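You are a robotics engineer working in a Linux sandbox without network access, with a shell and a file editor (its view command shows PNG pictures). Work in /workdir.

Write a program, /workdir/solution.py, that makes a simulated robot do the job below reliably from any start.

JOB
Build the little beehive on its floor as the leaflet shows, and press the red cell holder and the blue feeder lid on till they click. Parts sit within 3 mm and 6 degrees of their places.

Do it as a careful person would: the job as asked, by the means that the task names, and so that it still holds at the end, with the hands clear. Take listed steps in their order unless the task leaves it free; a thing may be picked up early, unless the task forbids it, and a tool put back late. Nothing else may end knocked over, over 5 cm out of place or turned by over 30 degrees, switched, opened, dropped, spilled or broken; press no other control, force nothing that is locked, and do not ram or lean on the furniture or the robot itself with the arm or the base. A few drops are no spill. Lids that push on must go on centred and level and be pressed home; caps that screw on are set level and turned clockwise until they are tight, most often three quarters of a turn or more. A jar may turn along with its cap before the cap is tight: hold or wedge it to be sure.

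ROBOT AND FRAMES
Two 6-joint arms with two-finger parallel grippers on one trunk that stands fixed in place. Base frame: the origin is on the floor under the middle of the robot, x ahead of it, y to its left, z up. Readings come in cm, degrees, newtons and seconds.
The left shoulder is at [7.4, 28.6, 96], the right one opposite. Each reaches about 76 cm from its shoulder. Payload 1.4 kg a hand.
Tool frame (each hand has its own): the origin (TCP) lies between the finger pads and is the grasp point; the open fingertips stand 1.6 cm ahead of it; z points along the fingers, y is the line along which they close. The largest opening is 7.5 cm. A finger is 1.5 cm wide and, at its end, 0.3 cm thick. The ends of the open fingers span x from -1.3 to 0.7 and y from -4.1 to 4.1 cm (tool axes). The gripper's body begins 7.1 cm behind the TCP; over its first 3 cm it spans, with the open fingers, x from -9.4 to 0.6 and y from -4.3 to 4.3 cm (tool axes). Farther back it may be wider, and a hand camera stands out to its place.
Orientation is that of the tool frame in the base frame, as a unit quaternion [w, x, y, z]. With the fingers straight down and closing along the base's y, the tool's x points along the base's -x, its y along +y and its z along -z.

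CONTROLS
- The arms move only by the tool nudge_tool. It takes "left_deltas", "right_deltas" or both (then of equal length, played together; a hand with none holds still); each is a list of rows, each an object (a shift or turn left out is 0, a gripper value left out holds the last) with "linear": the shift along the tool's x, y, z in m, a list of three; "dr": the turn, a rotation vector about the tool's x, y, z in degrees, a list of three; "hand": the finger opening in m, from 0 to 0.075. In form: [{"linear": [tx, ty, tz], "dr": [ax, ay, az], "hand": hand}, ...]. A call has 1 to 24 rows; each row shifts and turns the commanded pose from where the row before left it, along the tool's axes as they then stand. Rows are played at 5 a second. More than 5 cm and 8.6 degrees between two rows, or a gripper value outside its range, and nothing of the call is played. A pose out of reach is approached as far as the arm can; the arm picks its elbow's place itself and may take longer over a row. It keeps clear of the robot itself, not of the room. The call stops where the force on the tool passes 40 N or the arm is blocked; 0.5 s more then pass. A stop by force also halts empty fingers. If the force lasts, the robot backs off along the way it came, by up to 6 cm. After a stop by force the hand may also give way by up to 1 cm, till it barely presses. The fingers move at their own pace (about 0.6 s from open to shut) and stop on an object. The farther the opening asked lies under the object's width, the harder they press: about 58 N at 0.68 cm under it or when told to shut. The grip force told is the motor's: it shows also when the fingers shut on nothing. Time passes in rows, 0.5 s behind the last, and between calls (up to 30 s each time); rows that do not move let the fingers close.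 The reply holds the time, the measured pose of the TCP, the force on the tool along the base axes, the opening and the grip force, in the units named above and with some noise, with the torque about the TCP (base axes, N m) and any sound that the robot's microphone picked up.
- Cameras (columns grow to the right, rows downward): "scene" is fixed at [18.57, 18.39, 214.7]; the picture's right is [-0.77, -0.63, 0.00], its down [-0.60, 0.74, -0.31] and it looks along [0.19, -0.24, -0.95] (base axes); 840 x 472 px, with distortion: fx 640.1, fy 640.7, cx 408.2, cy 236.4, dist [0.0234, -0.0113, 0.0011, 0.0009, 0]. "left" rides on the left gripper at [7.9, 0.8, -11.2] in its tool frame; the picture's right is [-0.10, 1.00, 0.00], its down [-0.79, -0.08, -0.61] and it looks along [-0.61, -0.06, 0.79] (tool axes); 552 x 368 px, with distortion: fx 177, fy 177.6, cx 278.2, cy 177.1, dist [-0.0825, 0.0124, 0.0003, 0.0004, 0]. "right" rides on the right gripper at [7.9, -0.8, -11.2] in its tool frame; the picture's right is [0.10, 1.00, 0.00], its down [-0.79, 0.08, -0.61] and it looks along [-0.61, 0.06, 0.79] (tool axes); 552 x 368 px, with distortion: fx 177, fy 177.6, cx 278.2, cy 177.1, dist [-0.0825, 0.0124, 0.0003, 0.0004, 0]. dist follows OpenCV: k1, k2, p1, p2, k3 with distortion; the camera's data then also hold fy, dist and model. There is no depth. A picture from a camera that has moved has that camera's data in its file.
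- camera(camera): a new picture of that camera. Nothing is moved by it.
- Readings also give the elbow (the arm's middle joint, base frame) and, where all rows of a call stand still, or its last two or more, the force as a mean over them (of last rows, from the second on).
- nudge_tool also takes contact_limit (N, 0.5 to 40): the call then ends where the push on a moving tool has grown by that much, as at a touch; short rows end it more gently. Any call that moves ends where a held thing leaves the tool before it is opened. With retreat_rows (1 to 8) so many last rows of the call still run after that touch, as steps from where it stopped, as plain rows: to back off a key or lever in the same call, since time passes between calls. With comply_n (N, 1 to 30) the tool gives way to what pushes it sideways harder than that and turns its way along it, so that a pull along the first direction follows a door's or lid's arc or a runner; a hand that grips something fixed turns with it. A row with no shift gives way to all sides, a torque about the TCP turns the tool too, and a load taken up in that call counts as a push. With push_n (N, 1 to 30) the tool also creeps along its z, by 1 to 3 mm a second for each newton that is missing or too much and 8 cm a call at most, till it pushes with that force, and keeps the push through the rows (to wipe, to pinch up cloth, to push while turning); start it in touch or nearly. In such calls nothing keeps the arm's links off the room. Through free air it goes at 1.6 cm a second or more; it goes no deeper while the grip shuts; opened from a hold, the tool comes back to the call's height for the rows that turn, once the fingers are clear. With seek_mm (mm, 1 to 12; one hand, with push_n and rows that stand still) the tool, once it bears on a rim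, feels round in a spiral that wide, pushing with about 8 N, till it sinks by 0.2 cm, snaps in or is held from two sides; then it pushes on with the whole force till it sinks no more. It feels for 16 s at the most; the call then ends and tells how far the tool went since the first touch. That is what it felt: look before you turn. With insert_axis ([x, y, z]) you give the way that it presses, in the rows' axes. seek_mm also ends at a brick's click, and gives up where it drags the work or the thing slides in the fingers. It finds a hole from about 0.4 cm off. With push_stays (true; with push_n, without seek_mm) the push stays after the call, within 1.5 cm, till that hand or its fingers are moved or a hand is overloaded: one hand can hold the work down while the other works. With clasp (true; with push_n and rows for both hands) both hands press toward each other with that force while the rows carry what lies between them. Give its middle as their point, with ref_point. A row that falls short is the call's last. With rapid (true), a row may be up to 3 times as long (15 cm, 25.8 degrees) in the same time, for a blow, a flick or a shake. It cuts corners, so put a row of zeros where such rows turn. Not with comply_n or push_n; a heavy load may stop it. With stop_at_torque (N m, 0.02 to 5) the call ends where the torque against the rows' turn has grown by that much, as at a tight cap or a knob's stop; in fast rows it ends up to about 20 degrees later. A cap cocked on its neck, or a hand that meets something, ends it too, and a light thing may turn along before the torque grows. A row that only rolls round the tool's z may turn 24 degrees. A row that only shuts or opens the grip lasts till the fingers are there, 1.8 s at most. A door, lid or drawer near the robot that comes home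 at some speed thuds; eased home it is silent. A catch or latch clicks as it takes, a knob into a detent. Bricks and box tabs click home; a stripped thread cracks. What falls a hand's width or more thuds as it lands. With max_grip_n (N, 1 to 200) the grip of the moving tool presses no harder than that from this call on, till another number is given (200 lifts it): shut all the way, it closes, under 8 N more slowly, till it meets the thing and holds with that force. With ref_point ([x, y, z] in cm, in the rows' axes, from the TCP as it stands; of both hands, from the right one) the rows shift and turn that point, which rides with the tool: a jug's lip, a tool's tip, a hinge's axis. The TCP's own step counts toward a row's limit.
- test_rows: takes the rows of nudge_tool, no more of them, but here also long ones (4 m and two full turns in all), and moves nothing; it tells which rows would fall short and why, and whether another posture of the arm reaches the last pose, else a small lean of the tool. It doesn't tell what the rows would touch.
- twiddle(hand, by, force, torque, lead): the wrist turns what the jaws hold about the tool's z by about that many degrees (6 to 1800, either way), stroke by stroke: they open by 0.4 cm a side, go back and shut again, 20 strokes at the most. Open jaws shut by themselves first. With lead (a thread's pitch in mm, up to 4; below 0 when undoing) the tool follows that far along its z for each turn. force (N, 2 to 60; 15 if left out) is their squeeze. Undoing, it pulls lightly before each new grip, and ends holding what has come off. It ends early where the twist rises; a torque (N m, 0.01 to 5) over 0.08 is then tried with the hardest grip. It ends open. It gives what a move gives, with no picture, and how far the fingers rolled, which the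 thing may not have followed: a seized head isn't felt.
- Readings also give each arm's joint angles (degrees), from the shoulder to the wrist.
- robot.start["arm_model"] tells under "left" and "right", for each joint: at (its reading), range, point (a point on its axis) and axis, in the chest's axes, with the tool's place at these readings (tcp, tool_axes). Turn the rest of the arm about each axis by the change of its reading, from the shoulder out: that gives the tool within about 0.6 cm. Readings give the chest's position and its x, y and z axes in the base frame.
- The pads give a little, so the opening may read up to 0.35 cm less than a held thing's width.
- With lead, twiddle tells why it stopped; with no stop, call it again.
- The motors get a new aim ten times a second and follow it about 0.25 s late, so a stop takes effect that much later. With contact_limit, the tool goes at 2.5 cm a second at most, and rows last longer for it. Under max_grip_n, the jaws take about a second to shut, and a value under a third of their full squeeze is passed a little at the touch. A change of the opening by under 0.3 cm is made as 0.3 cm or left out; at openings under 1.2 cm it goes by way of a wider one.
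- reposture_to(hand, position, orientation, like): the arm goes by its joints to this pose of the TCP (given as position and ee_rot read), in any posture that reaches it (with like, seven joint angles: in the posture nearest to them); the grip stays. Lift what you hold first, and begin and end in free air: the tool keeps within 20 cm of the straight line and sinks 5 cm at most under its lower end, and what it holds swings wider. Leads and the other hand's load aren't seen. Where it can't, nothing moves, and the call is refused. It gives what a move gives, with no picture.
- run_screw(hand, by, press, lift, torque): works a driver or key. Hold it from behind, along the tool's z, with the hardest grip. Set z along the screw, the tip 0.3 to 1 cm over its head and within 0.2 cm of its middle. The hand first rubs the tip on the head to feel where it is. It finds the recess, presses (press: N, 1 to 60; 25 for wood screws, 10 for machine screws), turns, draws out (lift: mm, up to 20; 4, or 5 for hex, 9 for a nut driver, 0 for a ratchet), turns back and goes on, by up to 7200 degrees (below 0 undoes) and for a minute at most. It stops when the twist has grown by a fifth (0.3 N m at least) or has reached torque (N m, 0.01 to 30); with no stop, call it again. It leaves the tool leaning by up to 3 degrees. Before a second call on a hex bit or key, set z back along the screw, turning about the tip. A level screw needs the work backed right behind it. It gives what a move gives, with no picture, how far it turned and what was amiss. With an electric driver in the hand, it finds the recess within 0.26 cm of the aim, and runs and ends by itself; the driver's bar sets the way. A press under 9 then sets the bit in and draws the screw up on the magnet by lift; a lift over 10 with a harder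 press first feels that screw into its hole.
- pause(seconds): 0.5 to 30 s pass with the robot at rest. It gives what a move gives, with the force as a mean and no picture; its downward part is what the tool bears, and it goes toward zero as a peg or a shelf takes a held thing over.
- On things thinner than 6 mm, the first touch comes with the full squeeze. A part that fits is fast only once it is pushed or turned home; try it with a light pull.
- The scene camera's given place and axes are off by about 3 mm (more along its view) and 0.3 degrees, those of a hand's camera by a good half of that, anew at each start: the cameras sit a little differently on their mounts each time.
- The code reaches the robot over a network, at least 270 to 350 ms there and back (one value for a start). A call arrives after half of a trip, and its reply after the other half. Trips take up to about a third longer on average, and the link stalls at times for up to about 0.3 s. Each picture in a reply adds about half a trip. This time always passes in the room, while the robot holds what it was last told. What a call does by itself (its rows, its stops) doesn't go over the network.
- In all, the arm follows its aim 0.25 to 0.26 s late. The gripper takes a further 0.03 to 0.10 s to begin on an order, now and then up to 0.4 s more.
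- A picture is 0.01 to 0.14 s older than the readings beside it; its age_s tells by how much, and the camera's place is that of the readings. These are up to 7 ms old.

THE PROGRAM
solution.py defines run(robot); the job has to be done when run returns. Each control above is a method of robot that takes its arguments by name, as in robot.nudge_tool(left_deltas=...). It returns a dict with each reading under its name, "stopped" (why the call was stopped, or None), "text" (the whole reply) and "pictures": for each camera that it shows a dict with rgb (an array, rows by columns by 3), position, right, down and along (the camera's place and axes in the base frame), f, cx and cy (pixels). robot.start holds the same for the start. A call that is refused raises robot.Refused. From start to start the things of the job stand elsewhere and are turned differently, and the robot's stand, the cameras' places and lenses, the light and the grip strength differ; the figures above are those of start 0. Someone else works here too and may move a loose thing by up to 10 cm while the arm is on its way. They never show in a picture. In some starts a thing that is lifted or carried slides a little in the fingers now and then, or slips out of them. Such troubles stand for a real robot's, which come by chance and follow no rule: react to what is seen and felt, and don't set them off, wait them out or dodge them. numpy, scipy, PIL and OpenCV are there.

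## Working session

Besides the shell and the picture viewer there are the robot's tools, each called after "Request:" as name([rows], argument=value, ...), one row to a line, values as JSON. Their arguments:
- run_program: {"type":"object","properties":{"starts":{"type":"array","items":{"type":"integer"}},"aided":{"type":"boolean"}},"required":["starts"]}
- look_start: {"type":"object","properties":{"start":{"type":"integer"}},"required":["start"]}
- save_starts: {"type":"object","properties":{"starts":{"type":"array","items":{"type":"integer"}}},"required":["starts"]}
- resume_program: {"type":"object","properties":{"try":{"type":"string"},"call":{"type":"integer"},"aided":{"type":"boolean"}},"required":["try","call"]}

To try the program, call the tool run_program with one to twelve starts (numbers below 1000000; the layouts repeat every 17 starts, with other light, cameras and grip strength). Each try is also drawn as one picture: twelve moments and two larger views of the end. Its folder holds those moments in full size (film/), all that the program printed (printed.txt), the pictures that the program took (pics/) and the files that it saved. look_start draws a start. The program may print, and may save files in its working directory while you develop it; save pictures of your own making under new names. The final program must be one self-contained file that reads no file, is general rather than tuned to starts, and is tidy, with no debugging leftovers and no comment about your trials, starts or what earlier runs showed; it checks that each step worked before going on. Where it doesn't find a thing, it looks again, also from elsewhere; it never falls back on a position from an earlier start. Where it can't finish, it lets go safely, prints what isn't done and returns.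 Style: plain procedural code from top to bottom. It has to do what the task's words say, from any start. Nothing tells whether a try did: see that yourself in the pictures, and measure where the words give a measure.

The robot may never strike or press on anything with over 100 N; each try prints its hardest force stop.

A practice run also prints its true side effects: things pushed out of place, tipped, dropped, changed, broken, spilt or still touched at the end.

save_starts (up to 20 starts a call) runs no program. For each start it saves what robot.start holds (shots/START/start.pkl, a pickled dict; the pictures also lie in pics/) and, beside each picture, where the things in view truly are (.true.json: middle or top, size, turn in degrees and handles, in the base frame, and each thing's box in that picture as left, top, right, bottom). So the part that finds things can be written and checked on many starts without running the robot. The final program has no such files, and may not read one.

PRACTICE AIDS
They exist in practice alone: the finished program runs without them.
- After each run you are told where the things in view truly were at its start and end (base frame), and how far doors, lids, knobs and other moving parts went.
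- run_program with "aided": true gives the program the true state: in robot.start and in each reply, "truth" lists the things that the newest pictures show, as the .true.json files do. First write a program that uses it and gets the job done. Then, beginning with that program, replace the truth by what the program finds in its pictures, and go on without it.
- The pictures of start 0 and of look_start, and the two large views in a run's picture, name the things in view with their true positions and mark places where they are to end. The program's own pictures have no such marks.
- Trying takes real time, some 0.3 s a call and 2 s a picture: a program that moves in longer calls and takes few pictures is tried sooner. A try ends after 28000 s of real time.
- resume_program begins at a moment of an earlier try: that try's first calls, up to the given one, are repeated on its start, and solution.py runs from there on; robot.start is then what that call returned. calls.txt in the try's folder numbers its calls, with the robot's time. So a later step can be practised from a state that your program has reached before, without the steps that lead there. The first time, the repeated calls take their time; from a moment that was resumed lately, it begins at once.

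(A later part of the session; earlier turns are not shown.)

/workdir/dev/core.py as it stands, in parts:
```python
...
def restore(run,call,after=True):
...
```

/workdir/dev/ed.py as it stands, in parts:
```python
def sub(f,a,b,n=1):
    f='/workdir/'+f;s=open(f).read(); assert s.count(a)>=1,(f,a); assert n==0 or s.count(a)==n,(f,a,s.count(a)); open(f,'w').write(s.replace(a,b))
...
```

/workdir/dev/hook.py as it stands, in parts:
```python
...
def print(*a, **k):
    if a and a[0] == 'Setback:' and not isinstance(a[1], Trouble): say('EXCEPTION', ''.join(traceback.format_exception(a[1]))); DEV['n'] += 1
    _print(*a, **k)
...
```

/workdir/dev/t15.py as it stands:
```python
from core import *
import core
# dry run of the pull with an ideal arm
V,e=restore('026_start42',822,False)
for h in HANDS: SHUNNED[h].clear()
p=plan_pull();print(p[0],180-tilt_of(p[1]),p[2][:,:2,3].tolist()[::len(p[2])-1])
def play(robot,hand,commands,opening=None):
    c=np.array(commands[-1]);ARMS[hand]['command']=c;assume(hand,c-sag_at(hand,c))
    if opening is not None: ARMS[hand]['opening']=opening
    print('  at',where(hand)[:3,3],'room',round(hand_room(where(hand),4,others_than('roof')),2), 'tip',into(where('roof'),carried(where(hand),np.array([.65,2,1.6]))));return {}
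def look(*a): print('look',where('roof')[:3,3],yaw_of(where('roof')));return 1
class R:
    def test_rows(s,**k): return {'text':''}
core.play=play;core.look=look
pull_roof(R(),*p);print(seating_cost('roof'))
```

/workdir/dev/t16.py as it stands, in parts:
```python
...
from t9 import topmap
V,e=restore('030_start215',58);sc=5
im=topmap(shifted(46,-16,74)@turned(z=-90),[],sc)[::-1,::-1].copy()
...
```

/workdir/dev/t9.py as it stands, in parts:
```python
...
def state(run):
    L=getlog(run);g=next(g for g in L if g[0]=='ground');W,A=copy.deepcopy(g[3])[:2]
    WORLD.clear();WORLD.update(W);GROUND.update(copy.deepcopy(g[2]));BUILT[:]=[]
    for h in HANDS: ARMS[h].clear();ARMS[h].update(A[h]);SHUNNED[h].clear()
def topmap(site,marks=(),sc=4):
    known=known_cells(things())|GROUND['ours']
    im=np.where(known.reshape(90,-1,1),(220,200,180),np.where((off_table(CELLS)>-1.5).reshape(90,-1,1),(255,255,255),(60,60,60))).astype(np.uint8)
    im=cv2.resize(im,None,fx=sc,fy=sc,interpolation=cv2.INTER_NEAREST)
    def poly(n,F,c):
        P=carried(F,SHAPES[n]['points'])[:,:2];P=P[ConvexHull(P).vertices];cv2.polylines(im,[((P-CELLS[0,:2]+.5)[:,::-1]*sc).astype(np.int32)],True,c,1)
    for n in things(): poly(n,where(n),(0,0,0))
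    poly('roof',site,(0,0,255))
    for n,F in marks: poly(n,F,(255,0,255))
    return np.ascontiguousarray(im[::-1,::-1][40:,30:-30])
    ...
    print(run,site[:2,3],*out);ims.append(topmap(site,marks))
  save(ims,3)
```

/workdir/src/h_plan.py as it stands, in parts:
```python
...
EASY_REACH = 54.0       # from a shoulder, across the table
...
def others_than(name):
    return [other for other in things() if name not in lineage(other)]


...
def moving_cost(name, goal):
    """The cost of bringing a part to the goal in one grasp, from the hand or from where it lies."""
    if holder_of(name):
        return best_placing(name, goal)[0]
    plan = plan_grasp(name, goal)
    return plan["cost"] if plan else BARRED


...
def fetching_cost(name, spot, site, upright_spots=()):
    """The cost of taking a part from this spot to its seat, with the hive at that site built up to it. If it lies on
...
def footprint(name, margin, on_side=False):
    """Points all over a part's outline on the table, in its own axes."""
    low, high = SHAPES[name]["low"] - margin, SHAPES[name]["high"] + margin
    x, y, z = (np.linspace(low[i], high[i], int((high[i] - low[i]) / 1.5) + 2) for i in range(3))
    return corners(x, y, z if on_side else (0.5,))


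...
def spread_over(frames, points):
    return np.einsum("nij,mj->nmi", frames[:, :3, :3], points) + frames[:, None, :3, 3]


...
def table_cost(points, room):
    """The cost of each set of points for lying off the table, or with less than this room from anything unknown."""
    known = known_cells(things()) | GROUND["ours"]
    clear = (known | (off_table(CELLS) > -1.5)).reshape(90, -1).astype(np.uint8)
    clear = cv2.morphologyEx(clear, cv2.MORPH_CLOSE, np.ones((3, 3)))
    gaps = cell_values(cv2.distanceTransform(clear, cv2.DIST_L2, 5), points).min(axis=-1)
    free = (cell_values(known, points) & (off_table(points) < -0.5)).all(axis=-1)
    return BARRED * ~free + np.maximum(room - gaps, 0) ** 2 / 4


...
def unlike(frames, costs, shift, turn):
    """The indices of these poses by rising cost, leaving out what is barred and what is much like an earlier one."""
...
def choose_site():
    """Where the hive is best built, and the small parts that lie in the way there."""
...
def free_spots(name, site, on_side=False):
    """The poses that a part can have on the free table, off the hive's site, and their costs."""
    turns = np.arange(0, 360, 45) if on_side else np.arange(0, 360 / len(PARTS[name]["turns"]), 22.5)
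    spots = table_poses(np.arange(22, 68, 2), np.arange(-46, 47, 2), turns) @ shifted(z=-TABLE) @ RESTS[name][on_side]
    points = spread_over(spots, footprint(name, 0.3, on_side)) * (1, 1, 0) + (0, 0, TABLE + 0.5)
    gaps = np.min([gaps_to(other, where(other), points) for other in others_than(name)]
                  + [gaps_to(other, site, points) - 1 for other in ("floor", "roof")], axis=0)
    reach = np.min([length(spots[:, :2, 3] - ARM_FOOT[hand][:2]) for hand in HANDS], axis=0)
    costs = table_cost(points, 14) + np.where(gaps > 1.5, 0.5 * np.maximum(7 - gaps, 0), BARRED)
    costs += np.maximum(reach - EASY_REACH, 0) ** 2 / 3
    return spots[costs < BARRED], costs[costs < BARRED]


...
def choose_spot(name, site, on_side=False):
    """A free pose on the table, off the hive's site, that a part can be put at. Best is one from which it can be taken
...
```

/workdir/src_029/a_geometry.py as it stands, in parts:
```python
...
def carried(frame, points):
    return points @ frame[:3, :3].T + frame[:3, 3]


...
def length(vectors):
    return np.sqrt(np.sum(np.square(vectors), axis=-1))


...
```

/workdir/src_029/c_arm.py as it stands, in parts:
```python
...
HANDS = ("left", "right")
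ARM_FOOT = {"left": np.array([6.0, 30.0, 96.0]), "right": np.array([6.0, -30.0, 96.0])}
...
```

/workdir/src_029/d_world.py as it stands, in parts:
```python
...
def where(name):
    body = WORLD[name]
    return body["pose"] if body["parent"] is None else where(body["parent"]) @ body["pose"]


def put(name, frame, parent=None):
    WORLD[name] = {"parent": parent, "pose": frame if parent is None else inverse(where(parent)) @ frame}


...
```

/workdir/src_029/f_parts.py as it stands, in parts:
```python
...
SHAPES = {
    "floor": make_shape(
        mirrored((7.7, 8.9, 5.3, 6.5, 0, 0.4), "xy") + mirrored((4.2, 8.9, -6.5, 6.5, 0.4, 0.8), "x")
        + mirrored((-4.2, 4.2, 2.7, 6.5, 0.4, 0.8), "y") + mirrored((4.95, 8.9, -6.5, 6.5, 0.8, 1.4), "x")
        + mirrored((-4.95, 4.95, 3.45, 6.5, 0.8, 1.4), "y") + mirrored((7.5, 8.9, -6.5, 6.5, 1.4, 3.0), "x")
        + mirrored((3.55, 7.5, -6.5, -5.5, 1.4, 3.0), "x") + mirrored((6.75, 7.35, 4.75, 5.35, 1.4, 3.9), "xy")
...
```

View /workdir/v/s.png

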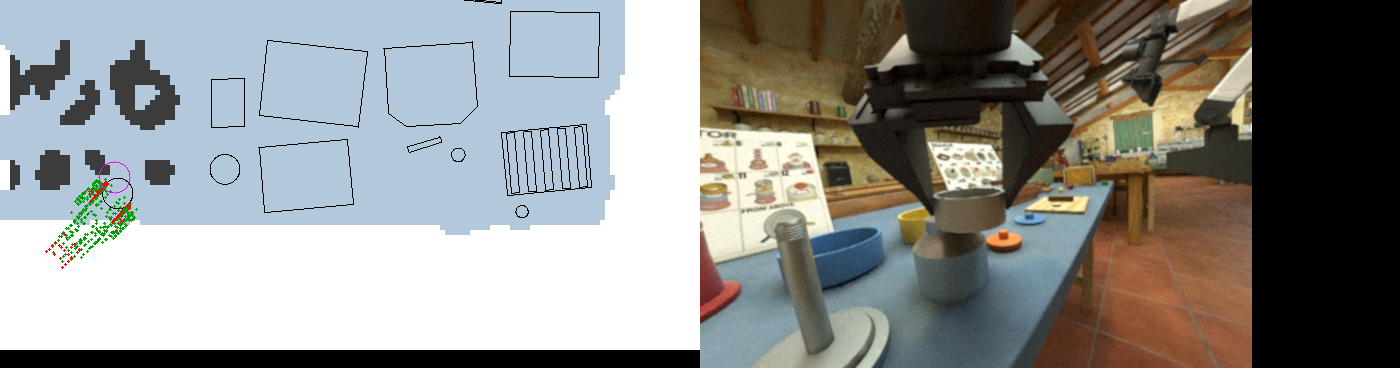

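```bash
cd /workdir/dev; export OMP_NUM_THREADS=1; cat > t17.py <<'E'
from core import *
from t9 import *
state('030_start215');site,way=choose_site();print(site[:2,3],way)
for n in way:
    spots,costs=free_spots(n,site);print(n,len(spots))
    for i in itertools.islice(unlike(spots,costs,4,400),9):
        sp=spots[i];r=min(length((sp[:3,3]-ARM_FOOT[h])[:2]) for h in HANDS)
        print(f"   ({sp[0,3]:.0f},{sp[1,3]:.0f}) r{r:.0f} cost {costs[i]:.1f} table {table_cost(spread_over(sp[None],footprint(n,.3)),14)[0]:.1f} move {moving_cost(n,sp):.1f} fetch {fetching_cost(n,sp,site):.1f}")
    sp=choose_spot(n,site);print('  ->',sp[:2,3]);put(n,sp)
    if n=='dish': break
E
python t17.py; cd ..; grep -H "site \[" runs/030*/trace.txt | cut -c10-120
```

```text
[ 46. -16.] ['grille', 'dish', 'block', 'holder']
grille 123
   (58,24) r52 cost 14.4 table 12.2 move 1.9 fetch 2.8
   (62,24) r56 cost 16.2 table 12.2 move 1.9 fetch 9.5
   (66,24) r60 cost 26.2 table 10.3 move 6.5 fetch 11.7
   (60,28) r54 cost 30.9 table 30.2 move 1.9 fetch 9.5
   (54,26) r48 cost 31.8 table 29.2 move 2.0 fetch 3.2
   (64,28) r58 cost 35.4 table 29.2 move 1.9 fetch 2.8
   (52,32) r46 cost 42.1 table 39.7 move 2.0 fetch 3.0
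   (40,42) r36 cost 42.2 table 42.2 move 2.2 fetch 3.6
   (40,46) r38 cost 42.2 table 42.2 move 2.0 fetch 3.2
  -> [58. 24.]
dish 12
   (40,46) r38 cost 30.2 table 30.2 move 2.9 fetch 2.1
   (38,38) r33 cost 36.0 table 36.0 move 3.2 fetch 2.2
   (38,32) r32 cost 37.1 table 34.8 move 3.5 fetch 2.3
   (44,44) r40 cost 42.2 table 42.2 move 2.8 fetch 2.0
   (48,44) r44 cost 42.2 table 42.2 move 2.5 fetch 1.9
  -> [40. 46.]
start202/trace.txt:[17 26s] site [46. -6. 74.] 180.0 ['grille', 'block', 'holder']
start211/trace.txt:[36 63s] site [ 46. -10.  74.] -59.99999999999999 ['grille', 'block', 'holder']
start212/trace.txt:[17 29s] site [46. -4. 74.] -90.00000000000001 ['grille', 'dish', 'block', 'holder']
start215/trace.txt:[17 30s] site [ 46. -16.  74.] -90.00000000000001 ['grille', 'dish', 'block', 'holder']
start215/trace.txt:[91 216s] site [ 46. -16.  74.] -90.00000000000001 ['dish', 'block', 'holder']
start219/trace.txt:[17 27s] site [46. -6. 74.] 180.0 ['grille', 'block', 'holder']
start220/trace.txt:[17 27s] site [38. -4. 74.] 90.0 ['grille', 'dish', 'block']
start223/trace.txt:[17 28s] site [42. -4. 74.] 119.99999999999999 ['grille', 'block', 'holder', 'cup']
start229/trace.txt:[17 28s] site [46. -4. 74.] -90.00000000000001 ['grille', 'dish', 'block', 'holder']
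```

```bash
cd /workdir && cat > /tmp/e.py <<'E'
import sys; sys.path.insert(0,'dev')
from ed import sub
sub('src/h_plan.py','''    """The cost of each set of points for lying off the table, or with less than this room from anything unknown."""
''','''    """The cost of each set of points for lying off the table, or with less than this room from anything unknown. A
    narrow gap between unknown things isn't trusted: something shiny may mirror the table there."""
''')
sub('src/h_plan.py','''    clear = cv2.morphologyEx(clear, cv2.MORPH_CLOSE, np.ones((3, 3)))
''','''    clear = cv2.morphologyEx(clear, cv2.MORPH_CLOSE, np.ones((3, 3)))
    clear = cv2.morphologyEx(clear, cv2.MORPH_OPEN, cv2.getStructuringElement(cv2.MORPH_ELLIPSE, (21, 21)))
''')
E
python /tmp/e.py; cd dev; export OMP_NUM_THREADS=1; sed -i 's/save(ims,3)/save(ims,4)/; s/def topmap(site,marks=(),sc=4)/def topmap(site,marks=(),sc=3)/' t9.py; timeout 550 python t9.py 030_start215 030_start202 030_start212 030_start211 030_start220 030_start223 027_start40 027_start54 027_start52 027_start44 027_start46 027_start22
```

```text
030_start215 [ 46. -16.] grille(58,24) r52 t12.2 dish(40,46) r38 t34.8 block(36,-46) r34 t0.0 holder(58,-32) r52 t0.0
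030_start202 [46. -6.] grille(56,32) r50 t24.0 block(36,12) r35 t0.0 holder(56,24) r50 t0.0
030_start212 [46. -4.] grille(56,-24) r50 t0.0 dish(52,36) r46 t8.4 block(36,14) r34 t0.0 holder(58,-38) r53 t0.0
030_start211 [ 46. -10.] grille(30,-40) r26 t0.0 block(60,28) r54 t0.5 holder(30,-14) r29 t0.0
030_start220 [38. -4.] grille(58,26) r52 t0.0 dish(34,32) r28 t5.8 block(40,-18) r36 t0.0
030_start223 [42. -4.] grille(52,12) r49 t0.0 block(48,24) r42 t0.0 holder(52,-22) r47 t0.0 cup(58,-20) r53 t0.0
027_start40 [38. -2.] grille(62,40) r57 t20.3 dish(50,-26) r44 t0.0 block(46,14) r43 t0.0
027_start54 [34. -4.] grille(60,42) r55 t14.5 dish(44,12) r42 t0.0 block(48,6) r48 t0.0 holder(42,-20) r37 t0.0
027_start52 [42. -4.] grille(54,36) r48 t16.0 dish(34,32) r28 t0.8 holder(50,-38) r45 t0.0
027_start44 [36. -4.] grille(42,34) r36 t10.3 dish(62,40) r57 t12.2 block(48,-18) r44 t0.0
027_start46 [42. -6.] grille(60,28) r54 t0.2 dish(44,30) r38 t0.2 block(50,28) r44 t0.1 holder(34,-38) r29 t0.0 cup(34,32) r28 t0.5
027_start22 [38. -6.] grille(60,36) r54 t2.9 dish(28,34) r22 t6.2 block(60,-40) r55 t0.0 holder(50,-18) r46 t0.0
```

View /workdir/v/s.png

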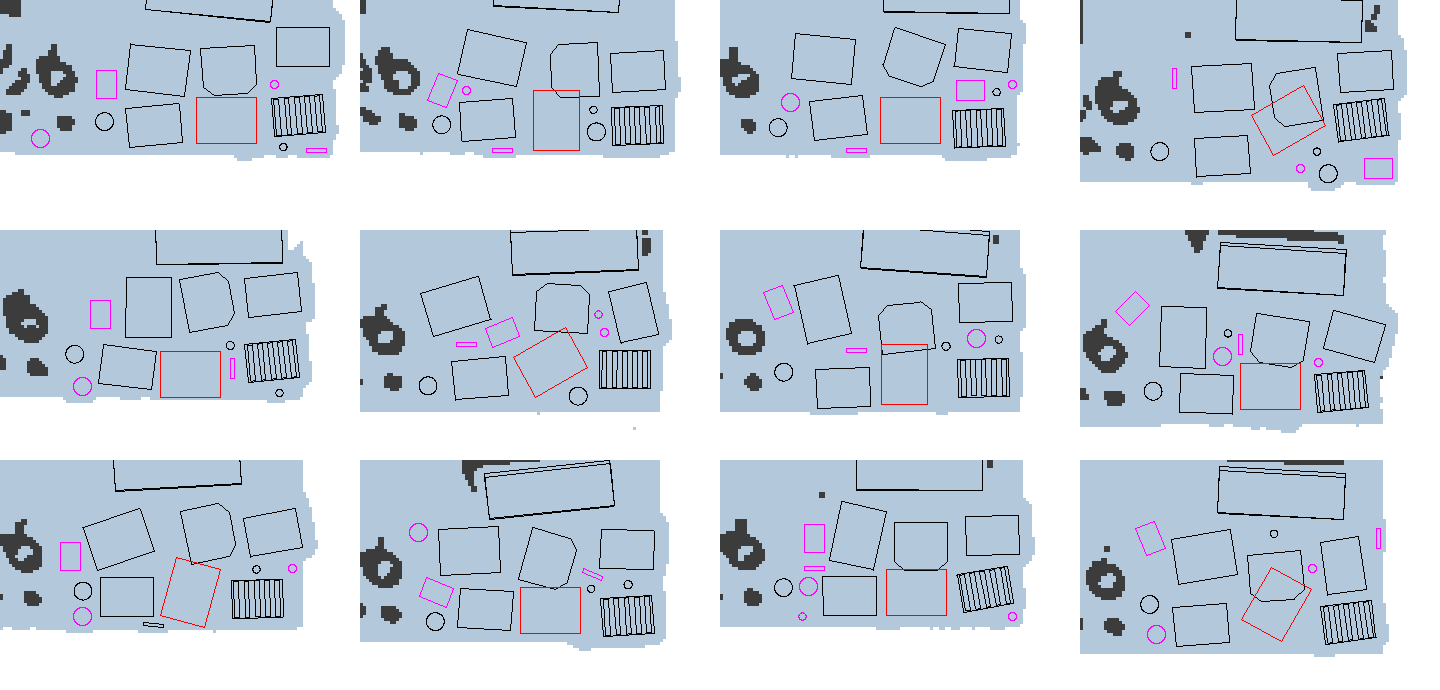

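```bash
cd /workdir && sed -i 's/MORPH_ELLIPSE, (21, 21)/MORPH_ELLIPSE, (45, 45)/' src/h_plan.py; cd dev; export OMP_NUM_THREADS=1; timeout 550 python t9.py 030_start215 030_start202 030_start212 030_start211 030_start220 030_start223 027_start40 027_start54 027_start52 027_start44 027_start46 027_start22; awk '/^\[(6[5-9]|[7-9][0-9]|1[01][0-9]) /' ../runs/030_start215/trace.txt | grep "find\|=== " | cut -c1-120; python - <<'E'
from core import *
for c in (84,92,117):
    restore('030_start215',c);print(c,where('dish')[:3,3])
E
```

```text
030_start215 [ 46. -16.] grille(58,24) r52 t12.2 dish(38,38) r33 t36.0 block(36,-46) r34 t0.0 holder(58,-32) r52 t0.0
030_start202 [46. -6.] grille(56,32) r50 t25.0 block(36,12) r35 t0.0 holder(56,24) r50 t0.0
030_start212 [46. -4.] grille(56,-24) r50 t0.0 dish(52,36) r46 t8.4 block(36,14) r34 t0.0 holder(58,-38) r53 t0.0
030_start211 [ 46. -10.] grille(30,-40) r26 t0.0 block(60,28) r54 t0.5 holder(30,-14) r29 t0.0
030_start220 [38. -4.] grille(58,26) r52 t0.0 dish(34,32) r28 t5.8 block(40,-18) r36 t0.0
030_start223 [42. -4.] grille(52,12) r49 t0.0 block(48,24) r42 t0.0 holder(52,-22) r47 t0.0 cup(58,-20) r53 t0.0
027_start40 [38. -2.] grille(62,40) r57 t20.3 dish(50,-26) r44 t0.0 block(46,14) r43 t0.0
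027_start54 [34. -4.] grille(48,38) r43 t30.2 dish(44,12) r42 t0.0 block(48,6) r48 t0.0 holder(42,-20) r37 t0.0
027_start52 [42. -4.] grille(54,36) r48 t16.0 dish(34,32) r28 t0.8 holder(50,-38) r45 t0.0
027_start44 [36. -4.] grille(42,34) r36 t11.6 dish(52,38) r47 t20.2 block(48,-18) r44 t0.0
027_start46 [42. -6.] grille(60,28) r54 t0.2 dish(44,30) r38 t0.2 block(50,28) r44 t0.1 holder(34,-38) r29 t0.0 cup(34,32) r28 t0.5
027_start22 [38. -6.] grille(60,36) r54 t2.9 dish(28,34) r22 t6.2 block(60,-40) r55 t0.0 holder(50,-18) r46 t0.0
[84 202s] === set_down dish None 
[91 216s] find grille 2 1.04 None [58.88 24.02 74.  ] 180 tilt 0
[105 256s] === pick dish None 
[117 285s] === set_down dish None 
84 [ 38.12 -12.19  74.  ]
92 [ 38.03 -11.98  74.  ]
117 [37.87 45.83 74.  ]
```

```bash
cd /workdir && cat > /tmp/e.py <<'E'
import sys; sys.path.insert(0,'dev')
from ed import sub
sub('src/h_plan.py','''from anything unknown. A
    narrow gap between unknown things isn't trusted: something shiny may mirror the table there."""
''','''from anything unknown."""
''')
sub('src/h_plan.py','''    clear = cv2.morphologyEx(clear, cv2.MORPH_OPEN, cv2.getStructuringElement(cv2.MORPH_ELLIPSE, (45, 45)))
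''','')
sub('src/h_plan.py','''    """The poses that a part can have on the free table, off the hive's site, and their costs."""
''','''    """The poses that a part can have on the free table, off the hive's site, and their costs. The table beside the kit
    is trusted less: something shiny there may look like bare table."""
''')
sub('src/h_plan.py','''    costs += np.maximum(reach - EASY_REACH, 0) ** 2 / 3
''','''    kit = np.concatenate([carried(where(part), SHAPES[part]["points"])[:, 1] for part in others_than("leaflet")])
    beside = spots[:, 1, 3] - np.clip(spots[:, 1, 3], kit.min(), kit.max())
    costs += np.maximum(reach - EASY_REACH, 0) ** 2 / 3 + beside ** 2 / 12
''')
E
python /tmp/e.py; cd dev; export OMP_NUM_THREADS=1; timeout 550 python t9.py 030_start215 030_start202 030_start212 030_start211 030_start220 030_start223 027_start40 027_start54 027_start52 027_start44 027_start46 027_start22; timeout 100 python t15.py | tail -9
```

```text
030_start215 [ 46. -16.] grille(58,24) r52 t12.2 dish(38,32) r32 t34.8 block(36,-46) r34 t0.0 holder(58,-32) r52 t0.0
030_start202 [46. -6.] grille(56,32) r50 t24.0 block(36,12) r35 t0.0 holder(56,24) r50 t0.0
030_start212 [46. -4.] grille(56,-24) r50 t0.0 dish(52,36) r46 t8.4 block(36,14) r34 t0.0 holder(58,-38) r53 t0.0
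030_start211 [ 46. -10.] grille(30,-40) r26 t0.0 block(60,28) r54 t0.5 holder(30,-14) r29 t0.0
030_start220 [38. -4.] grille(58,26) r52 t0.0 dish(34,32) r28 t5.8 block(40,-18) r36 t0.0
030_start223 [42. -4.] grille(52,12) r49 t0.0 block(48,24) r42 t0.0 holder(52,-22) r47 t0.0 cup(58,-20) r53 t0.0
027_start40 [38. -2.] grille(62,40) r57 t20.3 dish(50,-26) r44 t0.0 block(46,14) r43 t0.0
027_start54 [34. -4.] grille(60,42) r55 t14.5 dish(44,12) r42 t0.0 block(48,6) r48 t0.0 holder(42,-20) r37 t0.0
027_start52 [42. -4.] grille(54,36) r48 t16.0 dish(34,32) r28 t0.8 holder(50,-38) r45 t0.0
027_start44 [36. -4.] grille(42,34) r36 t10.3 dish(62,40) r57 t11.6 block(48,-18) r44 t0.0
027_start46 [42. -6.] grille(60,28) r54 t0.2 dish(44,30) r38 t0.2 block(50,28) r44 t0.1 holder(34,-38) r29 t0.0 cup(34,32) r28 t0.5
027_start22 [38. -6.] grille(60,36) r54 t2.9 dish(28,34) r22 t6.2 block(60,-40) r55 t0.0 holder(50,-18) r46 t0.0
  at [58.58 24.96 81.34] room 1.0 tip [ 1.97 -0.5   5.76]
  at [56.08 25.2  81.34] room 1.0 tip [ 1.95 -0.5   5.76]
  at [53.59 25.43 81.34] room 1.0 tip [ 1.93 -0.5   5.76]
  at [51.11 25.76 81.34] room 1.0 tip [ 2.01 -0.49  5.76]
  at [48.62 25.99 81.34] room 1.0 tip [ 1.98 -0.49  5.76]
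  at [48.61 25.99 82.33] room 1.0 tip [ 1.98 -2.99  6.76]
  at [48.63 25.99 85.83] room 1.0 tip [ 1.98 -2.99 10.26]
look [46.31 26.25 74.  ] 84.15308114530016
5.39594798771992
```

```bash
cd /workdir && for s in 202 219 211; do echo "## $s"; grep -B22 "TROUBLE the lid doesn't" runs/030_start$s/trace.txt | grep -v "plan .* None" | grep "bear\|pass_rim\|MISS\|grip" | sed 's/ | floor.*//; s/look [0-9.]*s all [0-9.]*//; s/| dish.*MISS/MISS/' | cut -c1-170 | tail -14; done; echo; grep -B14 "TROUBLE the dummy" runs/030_start215/trace.txt | sed 's/ dq .*//; s/ | floor.*//' | cut -c1-170
```

```text
## 202
[798 1519s] === pass_rim lid None 
[800 1525s] bear 8 [1.5, -2.1, 7.1] [49.71 -5.37 91.43]
[801 1527s] bear 11 [0.6, -0.4, 9.7] [49.65 -5.34 91.28]
[802 1528s] bear 14 [1.2, -1.4, 14.3] [49.58 -5.28 91.11]
[803 1530s] bear 17 [1.1, -1.5, 15.2] [49.59 -5.24 91.06]
[804 1531s] bear 20 [0.2, -1.9, 15.0] [49.59 -5.21 91.06]
[805 1532s] bear 23 [0.7, -1.3, 15.3] [49.59 -5.21 91.06]
[806 1534s] bear 26 [1.0, -1.5, 14.7] [49.59 -5.21 91.06]
[807 1535s] bear 29 [1.4, -1.2, 15.1] [49.59 -5.21 91.06]
[808 1536s] bear 32 [1.3, -1.0, 15.4] [49.59 -5.21 91.06]
[809 1537s] bear 35 [1.1, -0.9, 14.5] [49.59 -5.21 91.06]
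[810 1541s] bear 0 [-0.6, 0.1, 1.8] [49.86 -5.39 91.63]
[811 1543s] grip left 3.8100000000000005 3.81 0.3
[815 1548s]  l:0.10,0.1 r:0.04,0.1
## 219
[701 1362s] === pass_rim lid None 
[703 1369s] bear 8 [1.0, -0.6, 7.9] [49.63 -5.13 91.28]
[704 1371s] bear 11 [1.4, -0.3, 12.7] [49.56 -5.16 91.16]
[705 1372s] bear 14 [0.0, -0.2, 12.9] [49.42 -5.12 91.  ]
[706 1374s] bear 17 [0.3, -0.7, 16.1] [49.4  -5.13 90.94]
[707 1375s] bear 20 [0.9, -0.4, 14.6] [49.4  -5.14 90.94]
[708 1376s] bear 23 [1.6, -0.6, 15.6] [49.4  -5.14 90.94]
[709 1378s] bear 26 [1.3, 0.2, 15.7] [49.4  -5.14 90.94]
[710 1379s] bear 29 [1.3, -0.8, 15.7] [49.4  -5.14 90.94]
[711 1380s] bear 32 [1.1, -0.8, 16.0] [49.4  -5.14 90.94]
[712 1381s] bear 35 [0.8, -1.8, 15.5] [49.4  -5.15 90.94]
[713 1385s] bear 0 [-0.5, 0.7, 2.4] [49.7  -5.28 91.48]
[714 1387s] grip left 3.8200000000000003 3.81 0.0
[718 1392s]  l:0.15,0.2 r:0.03,0.1
## 211
[775 1528s] === pass_rim lid None 
[777 1534s] bear 8 [0.3, 0.3, 5.4] [43.57 -5.92 91.4 ]
[778 1536s] bear 11 [-0.6, 0.7, 9.4] [43.55 -5.89 91.29]
[779 1538s] bear 14 [0.4, -0.4, 13.3] [43.49 -5.78 91.16]
[780 1539s] bear 17 [-0.5, 0.5, 15.3] [43.42 -5.71 91.05]
[781 1540s] bear 20 [-1.3, 2.4, 15.6] [43.45 -5.66 91.02]
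[782 1542s] bear 23 [-0.5, 0.7, 16.0] [43.45 -5.66 91.02]
[783 1543s] bear 26 [0.2, -0.7, 17.5] [43.45 -5.66 91.02]
[784 1544s] bear 29 [-0.8, 0.2, 17.4] [43.45 -5.66 91.01]
[785 1545s] bear 32 [0.2, 0.0, 18.1] [43.45 -5.66 91.01]
[786 1546s] bear 35 [0.9, 0.0, 17.9] [43.45 -5.66 91.01]
[787 1551s] bear 0 [-2.9, 1.4, 0.4] [43.67 -5.91 91.57]
[788 1552s] grip left 3.83 3.84 0.0
[792 1557s]  l:0.05,0.2 r:0.05,0.1

[686 1369s] look 1.0s all 0.85 l:0.02,0.0 r:0.07,0.1 | dummy n180 s0.79 c0.87 e0.79 d0.01,0.3 MISS [-0.12  0.12  1.62 -0.12 -0.29 -0.16]
[687 1374s]    creep r RU ask [ 0.1   0.09 -0.16] got [ 0.01  0.08 -0.36]
[688 1376s]    creep r RU ask [0.09 0.02 0.2 ] got [0.16 0.   0.21]
[689 1379s]    creep r RU ask [-0.06  0.01 -0.01] got [0.01 0.01 0.01]
[690 1382s]    creep r RU ask [-0.07 -0.02 -0.01] got [-0.01  0.01 -0.  ]
[690 1382s] poised dummy miss 0.775 h 0.48
[692 1382s] look 1.0s all 0.86 l:0.03,0.1 r:0.06,0.1 | dummy n184 s0.78 c0.89 e0.77 d0.06,0.1 MISS [ 0.07  0.01  1.48 -0.2  -0.82 -0.12]
[693 1386s]    creep r RU ask [ 0.01 -0.07  0.  ] got [-0.   -0.06 -0.  ]
[693 1386s] poised dummy miss 0.252 h 0.47
[695 1386s] look 1.0s all 0.86 l:0.02,0.0 r:0.01,0.1 | dummy n184 s0.76 c0.90 e0.76 d0.03,0.2 MISS [-0.    0.01  1.47 -0.08 -0.63  0.21]
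[696 1390s]    creep r  ask [-0.19 -0.04 -0.97] got [-0.07  0.   -0.39]
[698 1390s] look 0.9s all 0.86 l:0.03,0.0 r:0.06,0.0 | dummy n181 s0.77 c0.90 e0.76 d0.08,0.4 MISS [-0.02  0.05  1.12 -0.01 -0.51  0.25]
[699 1394s]    creep r  ask [-0.13 -0.03 -0.62] got [-0.    0.05 -0.01]
[701 1394s] look 0.9s all 0.86 l:0.00,0.1 r:0.04,0.1 | dummy n181 s0.78 c0.89 e0.78 d0.06,0.4 MISS [-0.01 -0.07  1.11  0.32 -0.5   0.29]
[701 1394s] TROUBLE the dummy won't go in
```

```bash
cd /workdir && wc -l src/*.py && cat src/i_move.py
```

```text
    75 src/a_geometry.py
   115 src/b_shapes.py
    74 src/c_arm.py
   110 src/d_world.py
   147 src/e_fit.py
   153 src/f_parts.py
   300 src/g_find.py
   494 src/h_plan.py
   250 src/i_move.py
   302 src/j_look.py
   389 src/k_job.py
  2409 total


# ------------------------------------------------------------------------------------------------------------- moving
# A joint's command has to lead its reading by a steady sag and, while it turns, by the slack of its friction. Both are
# learnt on the way. A joint that breaks loose goes some least way, so a smaller change needs a run-up.

SAG = np.array([0.0, -0.27, 0.0, -0.2, 0.0, 0.05])
SLACK = np.array([0.4, 1.35, 0.82, 0.64, 0.72, 0.6])
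LEAST_CHANGE = np.array([0.25, 0.5, 0.45, 0.35, 0.35, 0.35])
RUN_UP = np.array([0.7, 1.1, 1.1, 1.0, 1.0, 1.0])
RUN_UP_WAY = np.array([1, 1, 1, -1, 1, 1])
RUN_UP_ERROR = np.array([0.12, 0.23, 0.35, 0.22, 0.15, 0.18])
STIFFNESS = np.array([80.0, 80.0, 80.0, 10.0, 10.0, 10.0])      # N m per radian
MOST_LEAD = 11.5                                                # cm; with more, the robot takes the arm to be blocked
JOINT_SETS = np.array(list(itertools.product((0, 1), repeat=6)))
SHOULDER = np.eye(6)[1]
TCP = np.zeros(3)
HEARD = []


def take_readings(reply):
    HEARD.extend(sound for sound in ("click", "snap") if sound in reply["text"])
    for hand in HANDS:
        ARMS[hand]["opening"] = reply[hand + "_opening"]
        assume(hand, read_joints(reply, hand))


def has_clicked():
    """Whether the part that is next has been heard to click home."""
    return bool(HEARD) and any(PARTS[name]["clicks"] for name in ORDER[len(BUILT):][:1])


def wake_arms(robot):
    """Takes the first readings, and sets the cameras where they are said to be."""
    pictures = robot.start["pictures"]
    take_readings(robot.start)
    put("scene camera", camera_pose(pictures["scene"]))
    for hand in HANDS:
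        ARMS[hand].update(command=ARMS[hand]["joints"], sag=SAG, slack=SLACK, seen_at=None, width=0.0,
                          doubt=np.array([np.diag([0.2, slack / 4]) ** 2 for slack in SLACK]))
        put(hand + " camera", where(hand) @ inverse(read_tool(robot.start, hand)) @ camera_pose(pictures[hand]), hand)


def doubt_sag(hand, degrees):
    ARMS[hand]["doubt"][:, 0, 0] += degrees ** 2


def point_rates(hand, point, joints=None):
    """The jacobian for a point in the tool's axes."""
    joints = ARMS[hand]["joints"] if joints is None else joints
    rates = jacobian(hand, joints)
    rates[:3] += np.cross(np.radians(rates[3:].T), true_tool(hand, joints)[:3, :3] @ point).T
    return rates


def lead_for(hand, joints, point, force):
    """How far the joints' commands have to lead for a point of the tool to bear upward with a force."""
    return np.degrees(np.degrees(point_rates(hand, point, joints)[2]) / 100 * force / STIFFNESS)


def sag_at(hand, joints):
    """The lead that holds the arm in a posture, with what it carries."""
    middles = {name: into(where(hand), carried(where(name), SOLIDS[name].mean(axis=0))) for name in held_by(hand)}
    return ARMS[hand]["sag"] + sum(lead_for(hand, joints, middles[name], PARTS[name]["weight"]) for name in middles)


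def learnt_lead(hand):
    return {key: ARMS[hand][key].copy() for key in ("sag", "slack", "doubt")}


def learn_lead(hand, way, shortfall):
    """A Kalman step for each joint's sag and slack, from how far it fell short of its aim when turning that way, or
    strayed when it was to stand still."""
    arm, rates = ARMS[hand], np.c_[(way != 0) | (np.abs(shortfall) > 0.25), way]
    spread = np.einsum("jab,jb->ja", arm["doubt"], rates)
    gain = spread / (np.sum(spread * rates, axis=1) + RUN_UP_ERROR ** 2)[:, None]
    arm["sag"] = np.clip(arm["sag"] + gain[:, 0] * np.clip(shortfall, -0.8, 0.8), -3, 3)
    arm["slack"] = np.clip(arm["slack"] + gain[:, 1] * np.clip(shortfall, -0.4, 0.4), SLACK / 3, SLACK * 2.5)
    arm["doubt"] += np.diag([0.05, 0.015]) ** 2 - gain[:, :, None] * spread[:, None]


def rows_through(hand, commands):
    tools = [tool_at(hand, joints) for joints in [ARMS[hand]["command"], *commands]]
    return [row_between(*pair) for pair in zip(tools, tools[1:])]


def stay_put(robot, hand, reply):
    """Makes the place where the arm has got to its command again."""
    command = ARMS[hand]["joints"]
    try:
        take_readings(robot.reposture_to(hand=hand, position=reply[hand + "_position"],
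                                         orientation=reply[hand + "_ee_rot"], like=reply[hand + "_joint angles"]))
    except robot.Refused:
        return
    ARMS[hand].update(command=command, sag=SAG)
    doubt_sag(hand, 0.3)


def play(robot, hand, commands, opening=None):
    """Plays joint commands as rows, and makes sure that the arm got through and still has what it held."""
    arm = ARMS[hand]
    commands = np.clip(commands, JOINT_LOW + (0, 0, 6, 0, 0, 0), JOINT_HIGH)
    commands = postures_along(hand, [arm["command"], *commands], 4.6, 8.0)
    rows = rows_through(hand, commands)
    if opening is not None:
        rows[0]["hand"] = min(opening, 7.5) / 100
    for first in range(0, len(rows), 24):
        reply = robot.nudge_tool(**{hand + "_deltas": rows[first:first + 24]})
        take_readings(reply)
        arm["command"] = arm["joints"] if reply["stopped"] else commands[first:first + 24][-1]
        hindered = reply["stopped"] or "out of reach" in reply["text"]
        if "out of reach" in reply["text"] and "other arm" not in reply["text"]:
            SHUNNED[hand].append((arm["command"], 20))
        if hindered:
            stay_put(robot, hand, reply)
        if held_by(hand) and arm["opening"] < arm["width"] / 3:
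            name = held_by(hand)[0]
            forget(name)
            raise Trouble(f"the {name} slipped out of the fingers")
        if hindered or "thud" in reply["text"]:
            raise Trouble(f"the {hand} arm was hindered" if hindered else "something has fallen")
    return reply


def set_grip(robot, hand, opening):
    play(robot, hand, [ARMS[hand]["command"]] * 3, opening)
    doubt_sag(hand, 0.3)


def travel(robot, hand, goal, opening=None):
    """Takes the arm briskly to a posture, clear of everything."""
    arm, goal = ARMS[hand], np.clip(goal, JOINT_LOW + (2, 2, 10, 2, 2, 2), JOINT_HIGH - 2)
    if np.abs(goal - arm["joints"]).max() < 3 and (opening is None or abs(opening - arm["opening"]) < 0.3):
        return
    way = plan_way(hand, goal)[1]
    last = next((corner for corner in way[::-1] if np.abs(goal - corner).max() > 1), way[0])
    rest = goal + sag_at(hand, goal)
    end = rest + arm["slack"] * np.clip((goal - last) / 3, -0.6, 0.6)
    fine = postures_along(hand, [arm["command"], *way[1:-1], end], 0.75, 1.45)
    steps = {0, 2, *range(5, len(fine), 3 if held_by(hand) else 5), *(len(fine) - back for back in (1, 2, 4))}
    commands = [posture for step, posture in enumerate(fine) if step in steps] + [end, rest]
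    trial = robot.test_rows(**{hand + "_deltas": rows_through(hand, commands[::-1 - len(commands) // 24][::-1])})
    if "would meet" in trial["text"]:
        SHUNNED[hand].append((goal, 20))
        raise Trouble(f"the {hand} arm can't get there")
    reply = play(robot, hand, commands, opening)
    doubt_sag(hand, 0.2)
    if np.abs(goal - arm["joints"]).max() > 3.5:
        stay_put(robot, hand, reply)


def park(robot, hand):
    travel(robot, hand, REST[hand])


def go_to(robot, hand, tool, opening=None):
    """Takes the tool briskly to a pose; the other arm makes way first where it has to."""
    goal = joints_to_read(hand, tool)
    if is_in_way(other_hand(hand), goal):
        park(robot, other_hand(hand))
    travel(robot, hand, goal, opening)


def creep(robot, hand, change, free=True, run_up=False):
    """Turns the joints slowly by change and leaves them slack. In free air it learns their sag and slack."""
    arm, way = ARMS[hand], np.sign(change)
    if run_up:
        way = np.where(np.abs(change) < RUN_UP, np.abs(way) * RUN_UP_WAY, way)
    aim = arm["joints"] + change
    rest = aim + sag_at(hand, aim)
    end = rest + way * arm["slack"]
    if run_up:
        ramp = [end - share * way * (RUN_UP + 2 * arm["slack"]) for share in (1, 1, 0.75, 0.5, 0.25, 0)]
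    else:
        count = max(2, len(postures_along(hand, [arm["joints"], aim], 0.6, 1.8)))
        ramp = list(np.linspace(end - change - 0.1 * way * arm["slack"], end, count + 1))
    play(robot, hand, ramp + [end, end, rest])
    if free:
        learn_lead(hand, way, aim - arm["joints"])


def best_change(hand, rates, wanted, run_up=False):
    """The change that does most of what the wanted one does, by these weighed rates. Each joint that turns adds its
    own error, and one that would turn by under its least change without a run-up is unsure."""
    joints, miss, used = ARMS[hand]["joints"], rates @ wanted, rates.T * JOINT_SETS[:, :, None]
    changes = np.linalg.solve(used @ used.transpose(0, 2, 1) + 0.01 * np.eye(6), (used @ miss)[..., None])[..., 0]
    changes = (np.clip(joints + changes, JOINT_LOW + SLACK + 0.5, JOINT_HIGH - SLACK - 0.5) - joints) * JOINT_SETS
    errors = np.where(run_up | (np.abs(changes) > LEAST_CHANGE), RUN_UP_ERROR * 0.5, LEAST_CHANGE)
    costs = length(np.hstack([changes @ rates.T - miss, errors * JOINT_SETS * length(rates.T)]))
    return changes[run_up + np.argmin(costs[int(run_up):])]


def steer(robot, hand, goal, point=TCP, twist=0.4, free=True):
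    """One slow step toward a tool pose, judged at a point in the tool's axes. twist: the turn that hardly matters."""
    rates = point_rates(hand, point) / np.array([0.06, 0.06, 0.1, 0.7, 0.7, twist])[:, None]
    change = best_change(hand, rates, joints_to_read(hand, goal) - ARMS[hand]["joints"])
    if change.any():
        creep(robot, hand, change, free)


def glide(robot, hand, goal, point=TCP, twist=0.4, within=0.25):
    """Moves the hand slowly, and straight up or down, to a tool pose."""
    def miss():
        return carried(goal, point) - carried(where(hand), point)

    lead, steps = learnt_lead(hand), int(abs(miss()[2]) / 3.2) + 4
    for step in range(1, steps + 3):
        rise = miss()[2]
        ARMS[hand]["doubt"][:, 1, 1] += 0.15 ** 2 * (step >= steps)
        steer(robot, hand, shifted(z=rise / np.ceil(abs(rise) / 3.5 + 1e-6) - rise) @ goal, point, twist)
        if length(miss()) < within:
            return
        if length(miss()) < within + 0.4 and step >= steps:
            break
    ARMS[hand].update(lead)
    if length(miss()) > within + 0.4:
        raise Trouble(f"the {hand} hand is blocked")


def is_in_reach(hand, tool):
    joints = joints_to_read(hand, tool)
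    return np.all((joints > JOINT_LOW + (0, 0, 14, 0, 0, 0)) & (joints < JOINT_HIGH))


def lift(robot, hand, height, gently=True):
    """Raises the hand straight up, as far as the arm reaches."""
    start = where(hand)
    rises = [1.0] * gently + list(np.linspace(gently, height, int(np.ceil((height - gently) / 3.5)) + 1)[1:])
    for rise in rises:
        if rise <= 1 or is_in_reach(hand, shifted(z=rise) @ start):
            steer(robot, hand, shifted(z=rise) @ start, free=rise > 1)


def sink(robot, hand, goal, point=TCP, twist=0.4):
    """Lowers the hand along the upright line through the goal till it bears on something or is well under the goal."""
    step, height = 0.7, where(hand)[2, 3] - goal[2, 3]
    while step < (2.5 if height > 0.75 else 1.5) and height > -0.4 and not has_clicked():
        steer(robot, hand, shifted(z=height - step) @ goal, point, twist, free=False)
        before, height = height, where(hand)[2, 3] - goal[2, 3]
        if before - height < 0.35:
            step += 0.5 if height > 0.2 else 1


def bear_down(robot, hand, force):
    """Sets the arm to press straight down, from where it stands, with about this force or as hard as it can."""
    arm = ARMS[hand]
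    lead = lead_for(hand, arm["joints"], TCP, -force)
    lead /= max(length(point_rates(hand, TCP)[:3] @ lead) / MOST_LEAD, 1)
    end = arm["joints"] + sag_at(hand, arm["joints"]) + lead
    return play(robot, hand, postures_along(hand, [arm["command"], end], 0.8, 2) + [end])
```

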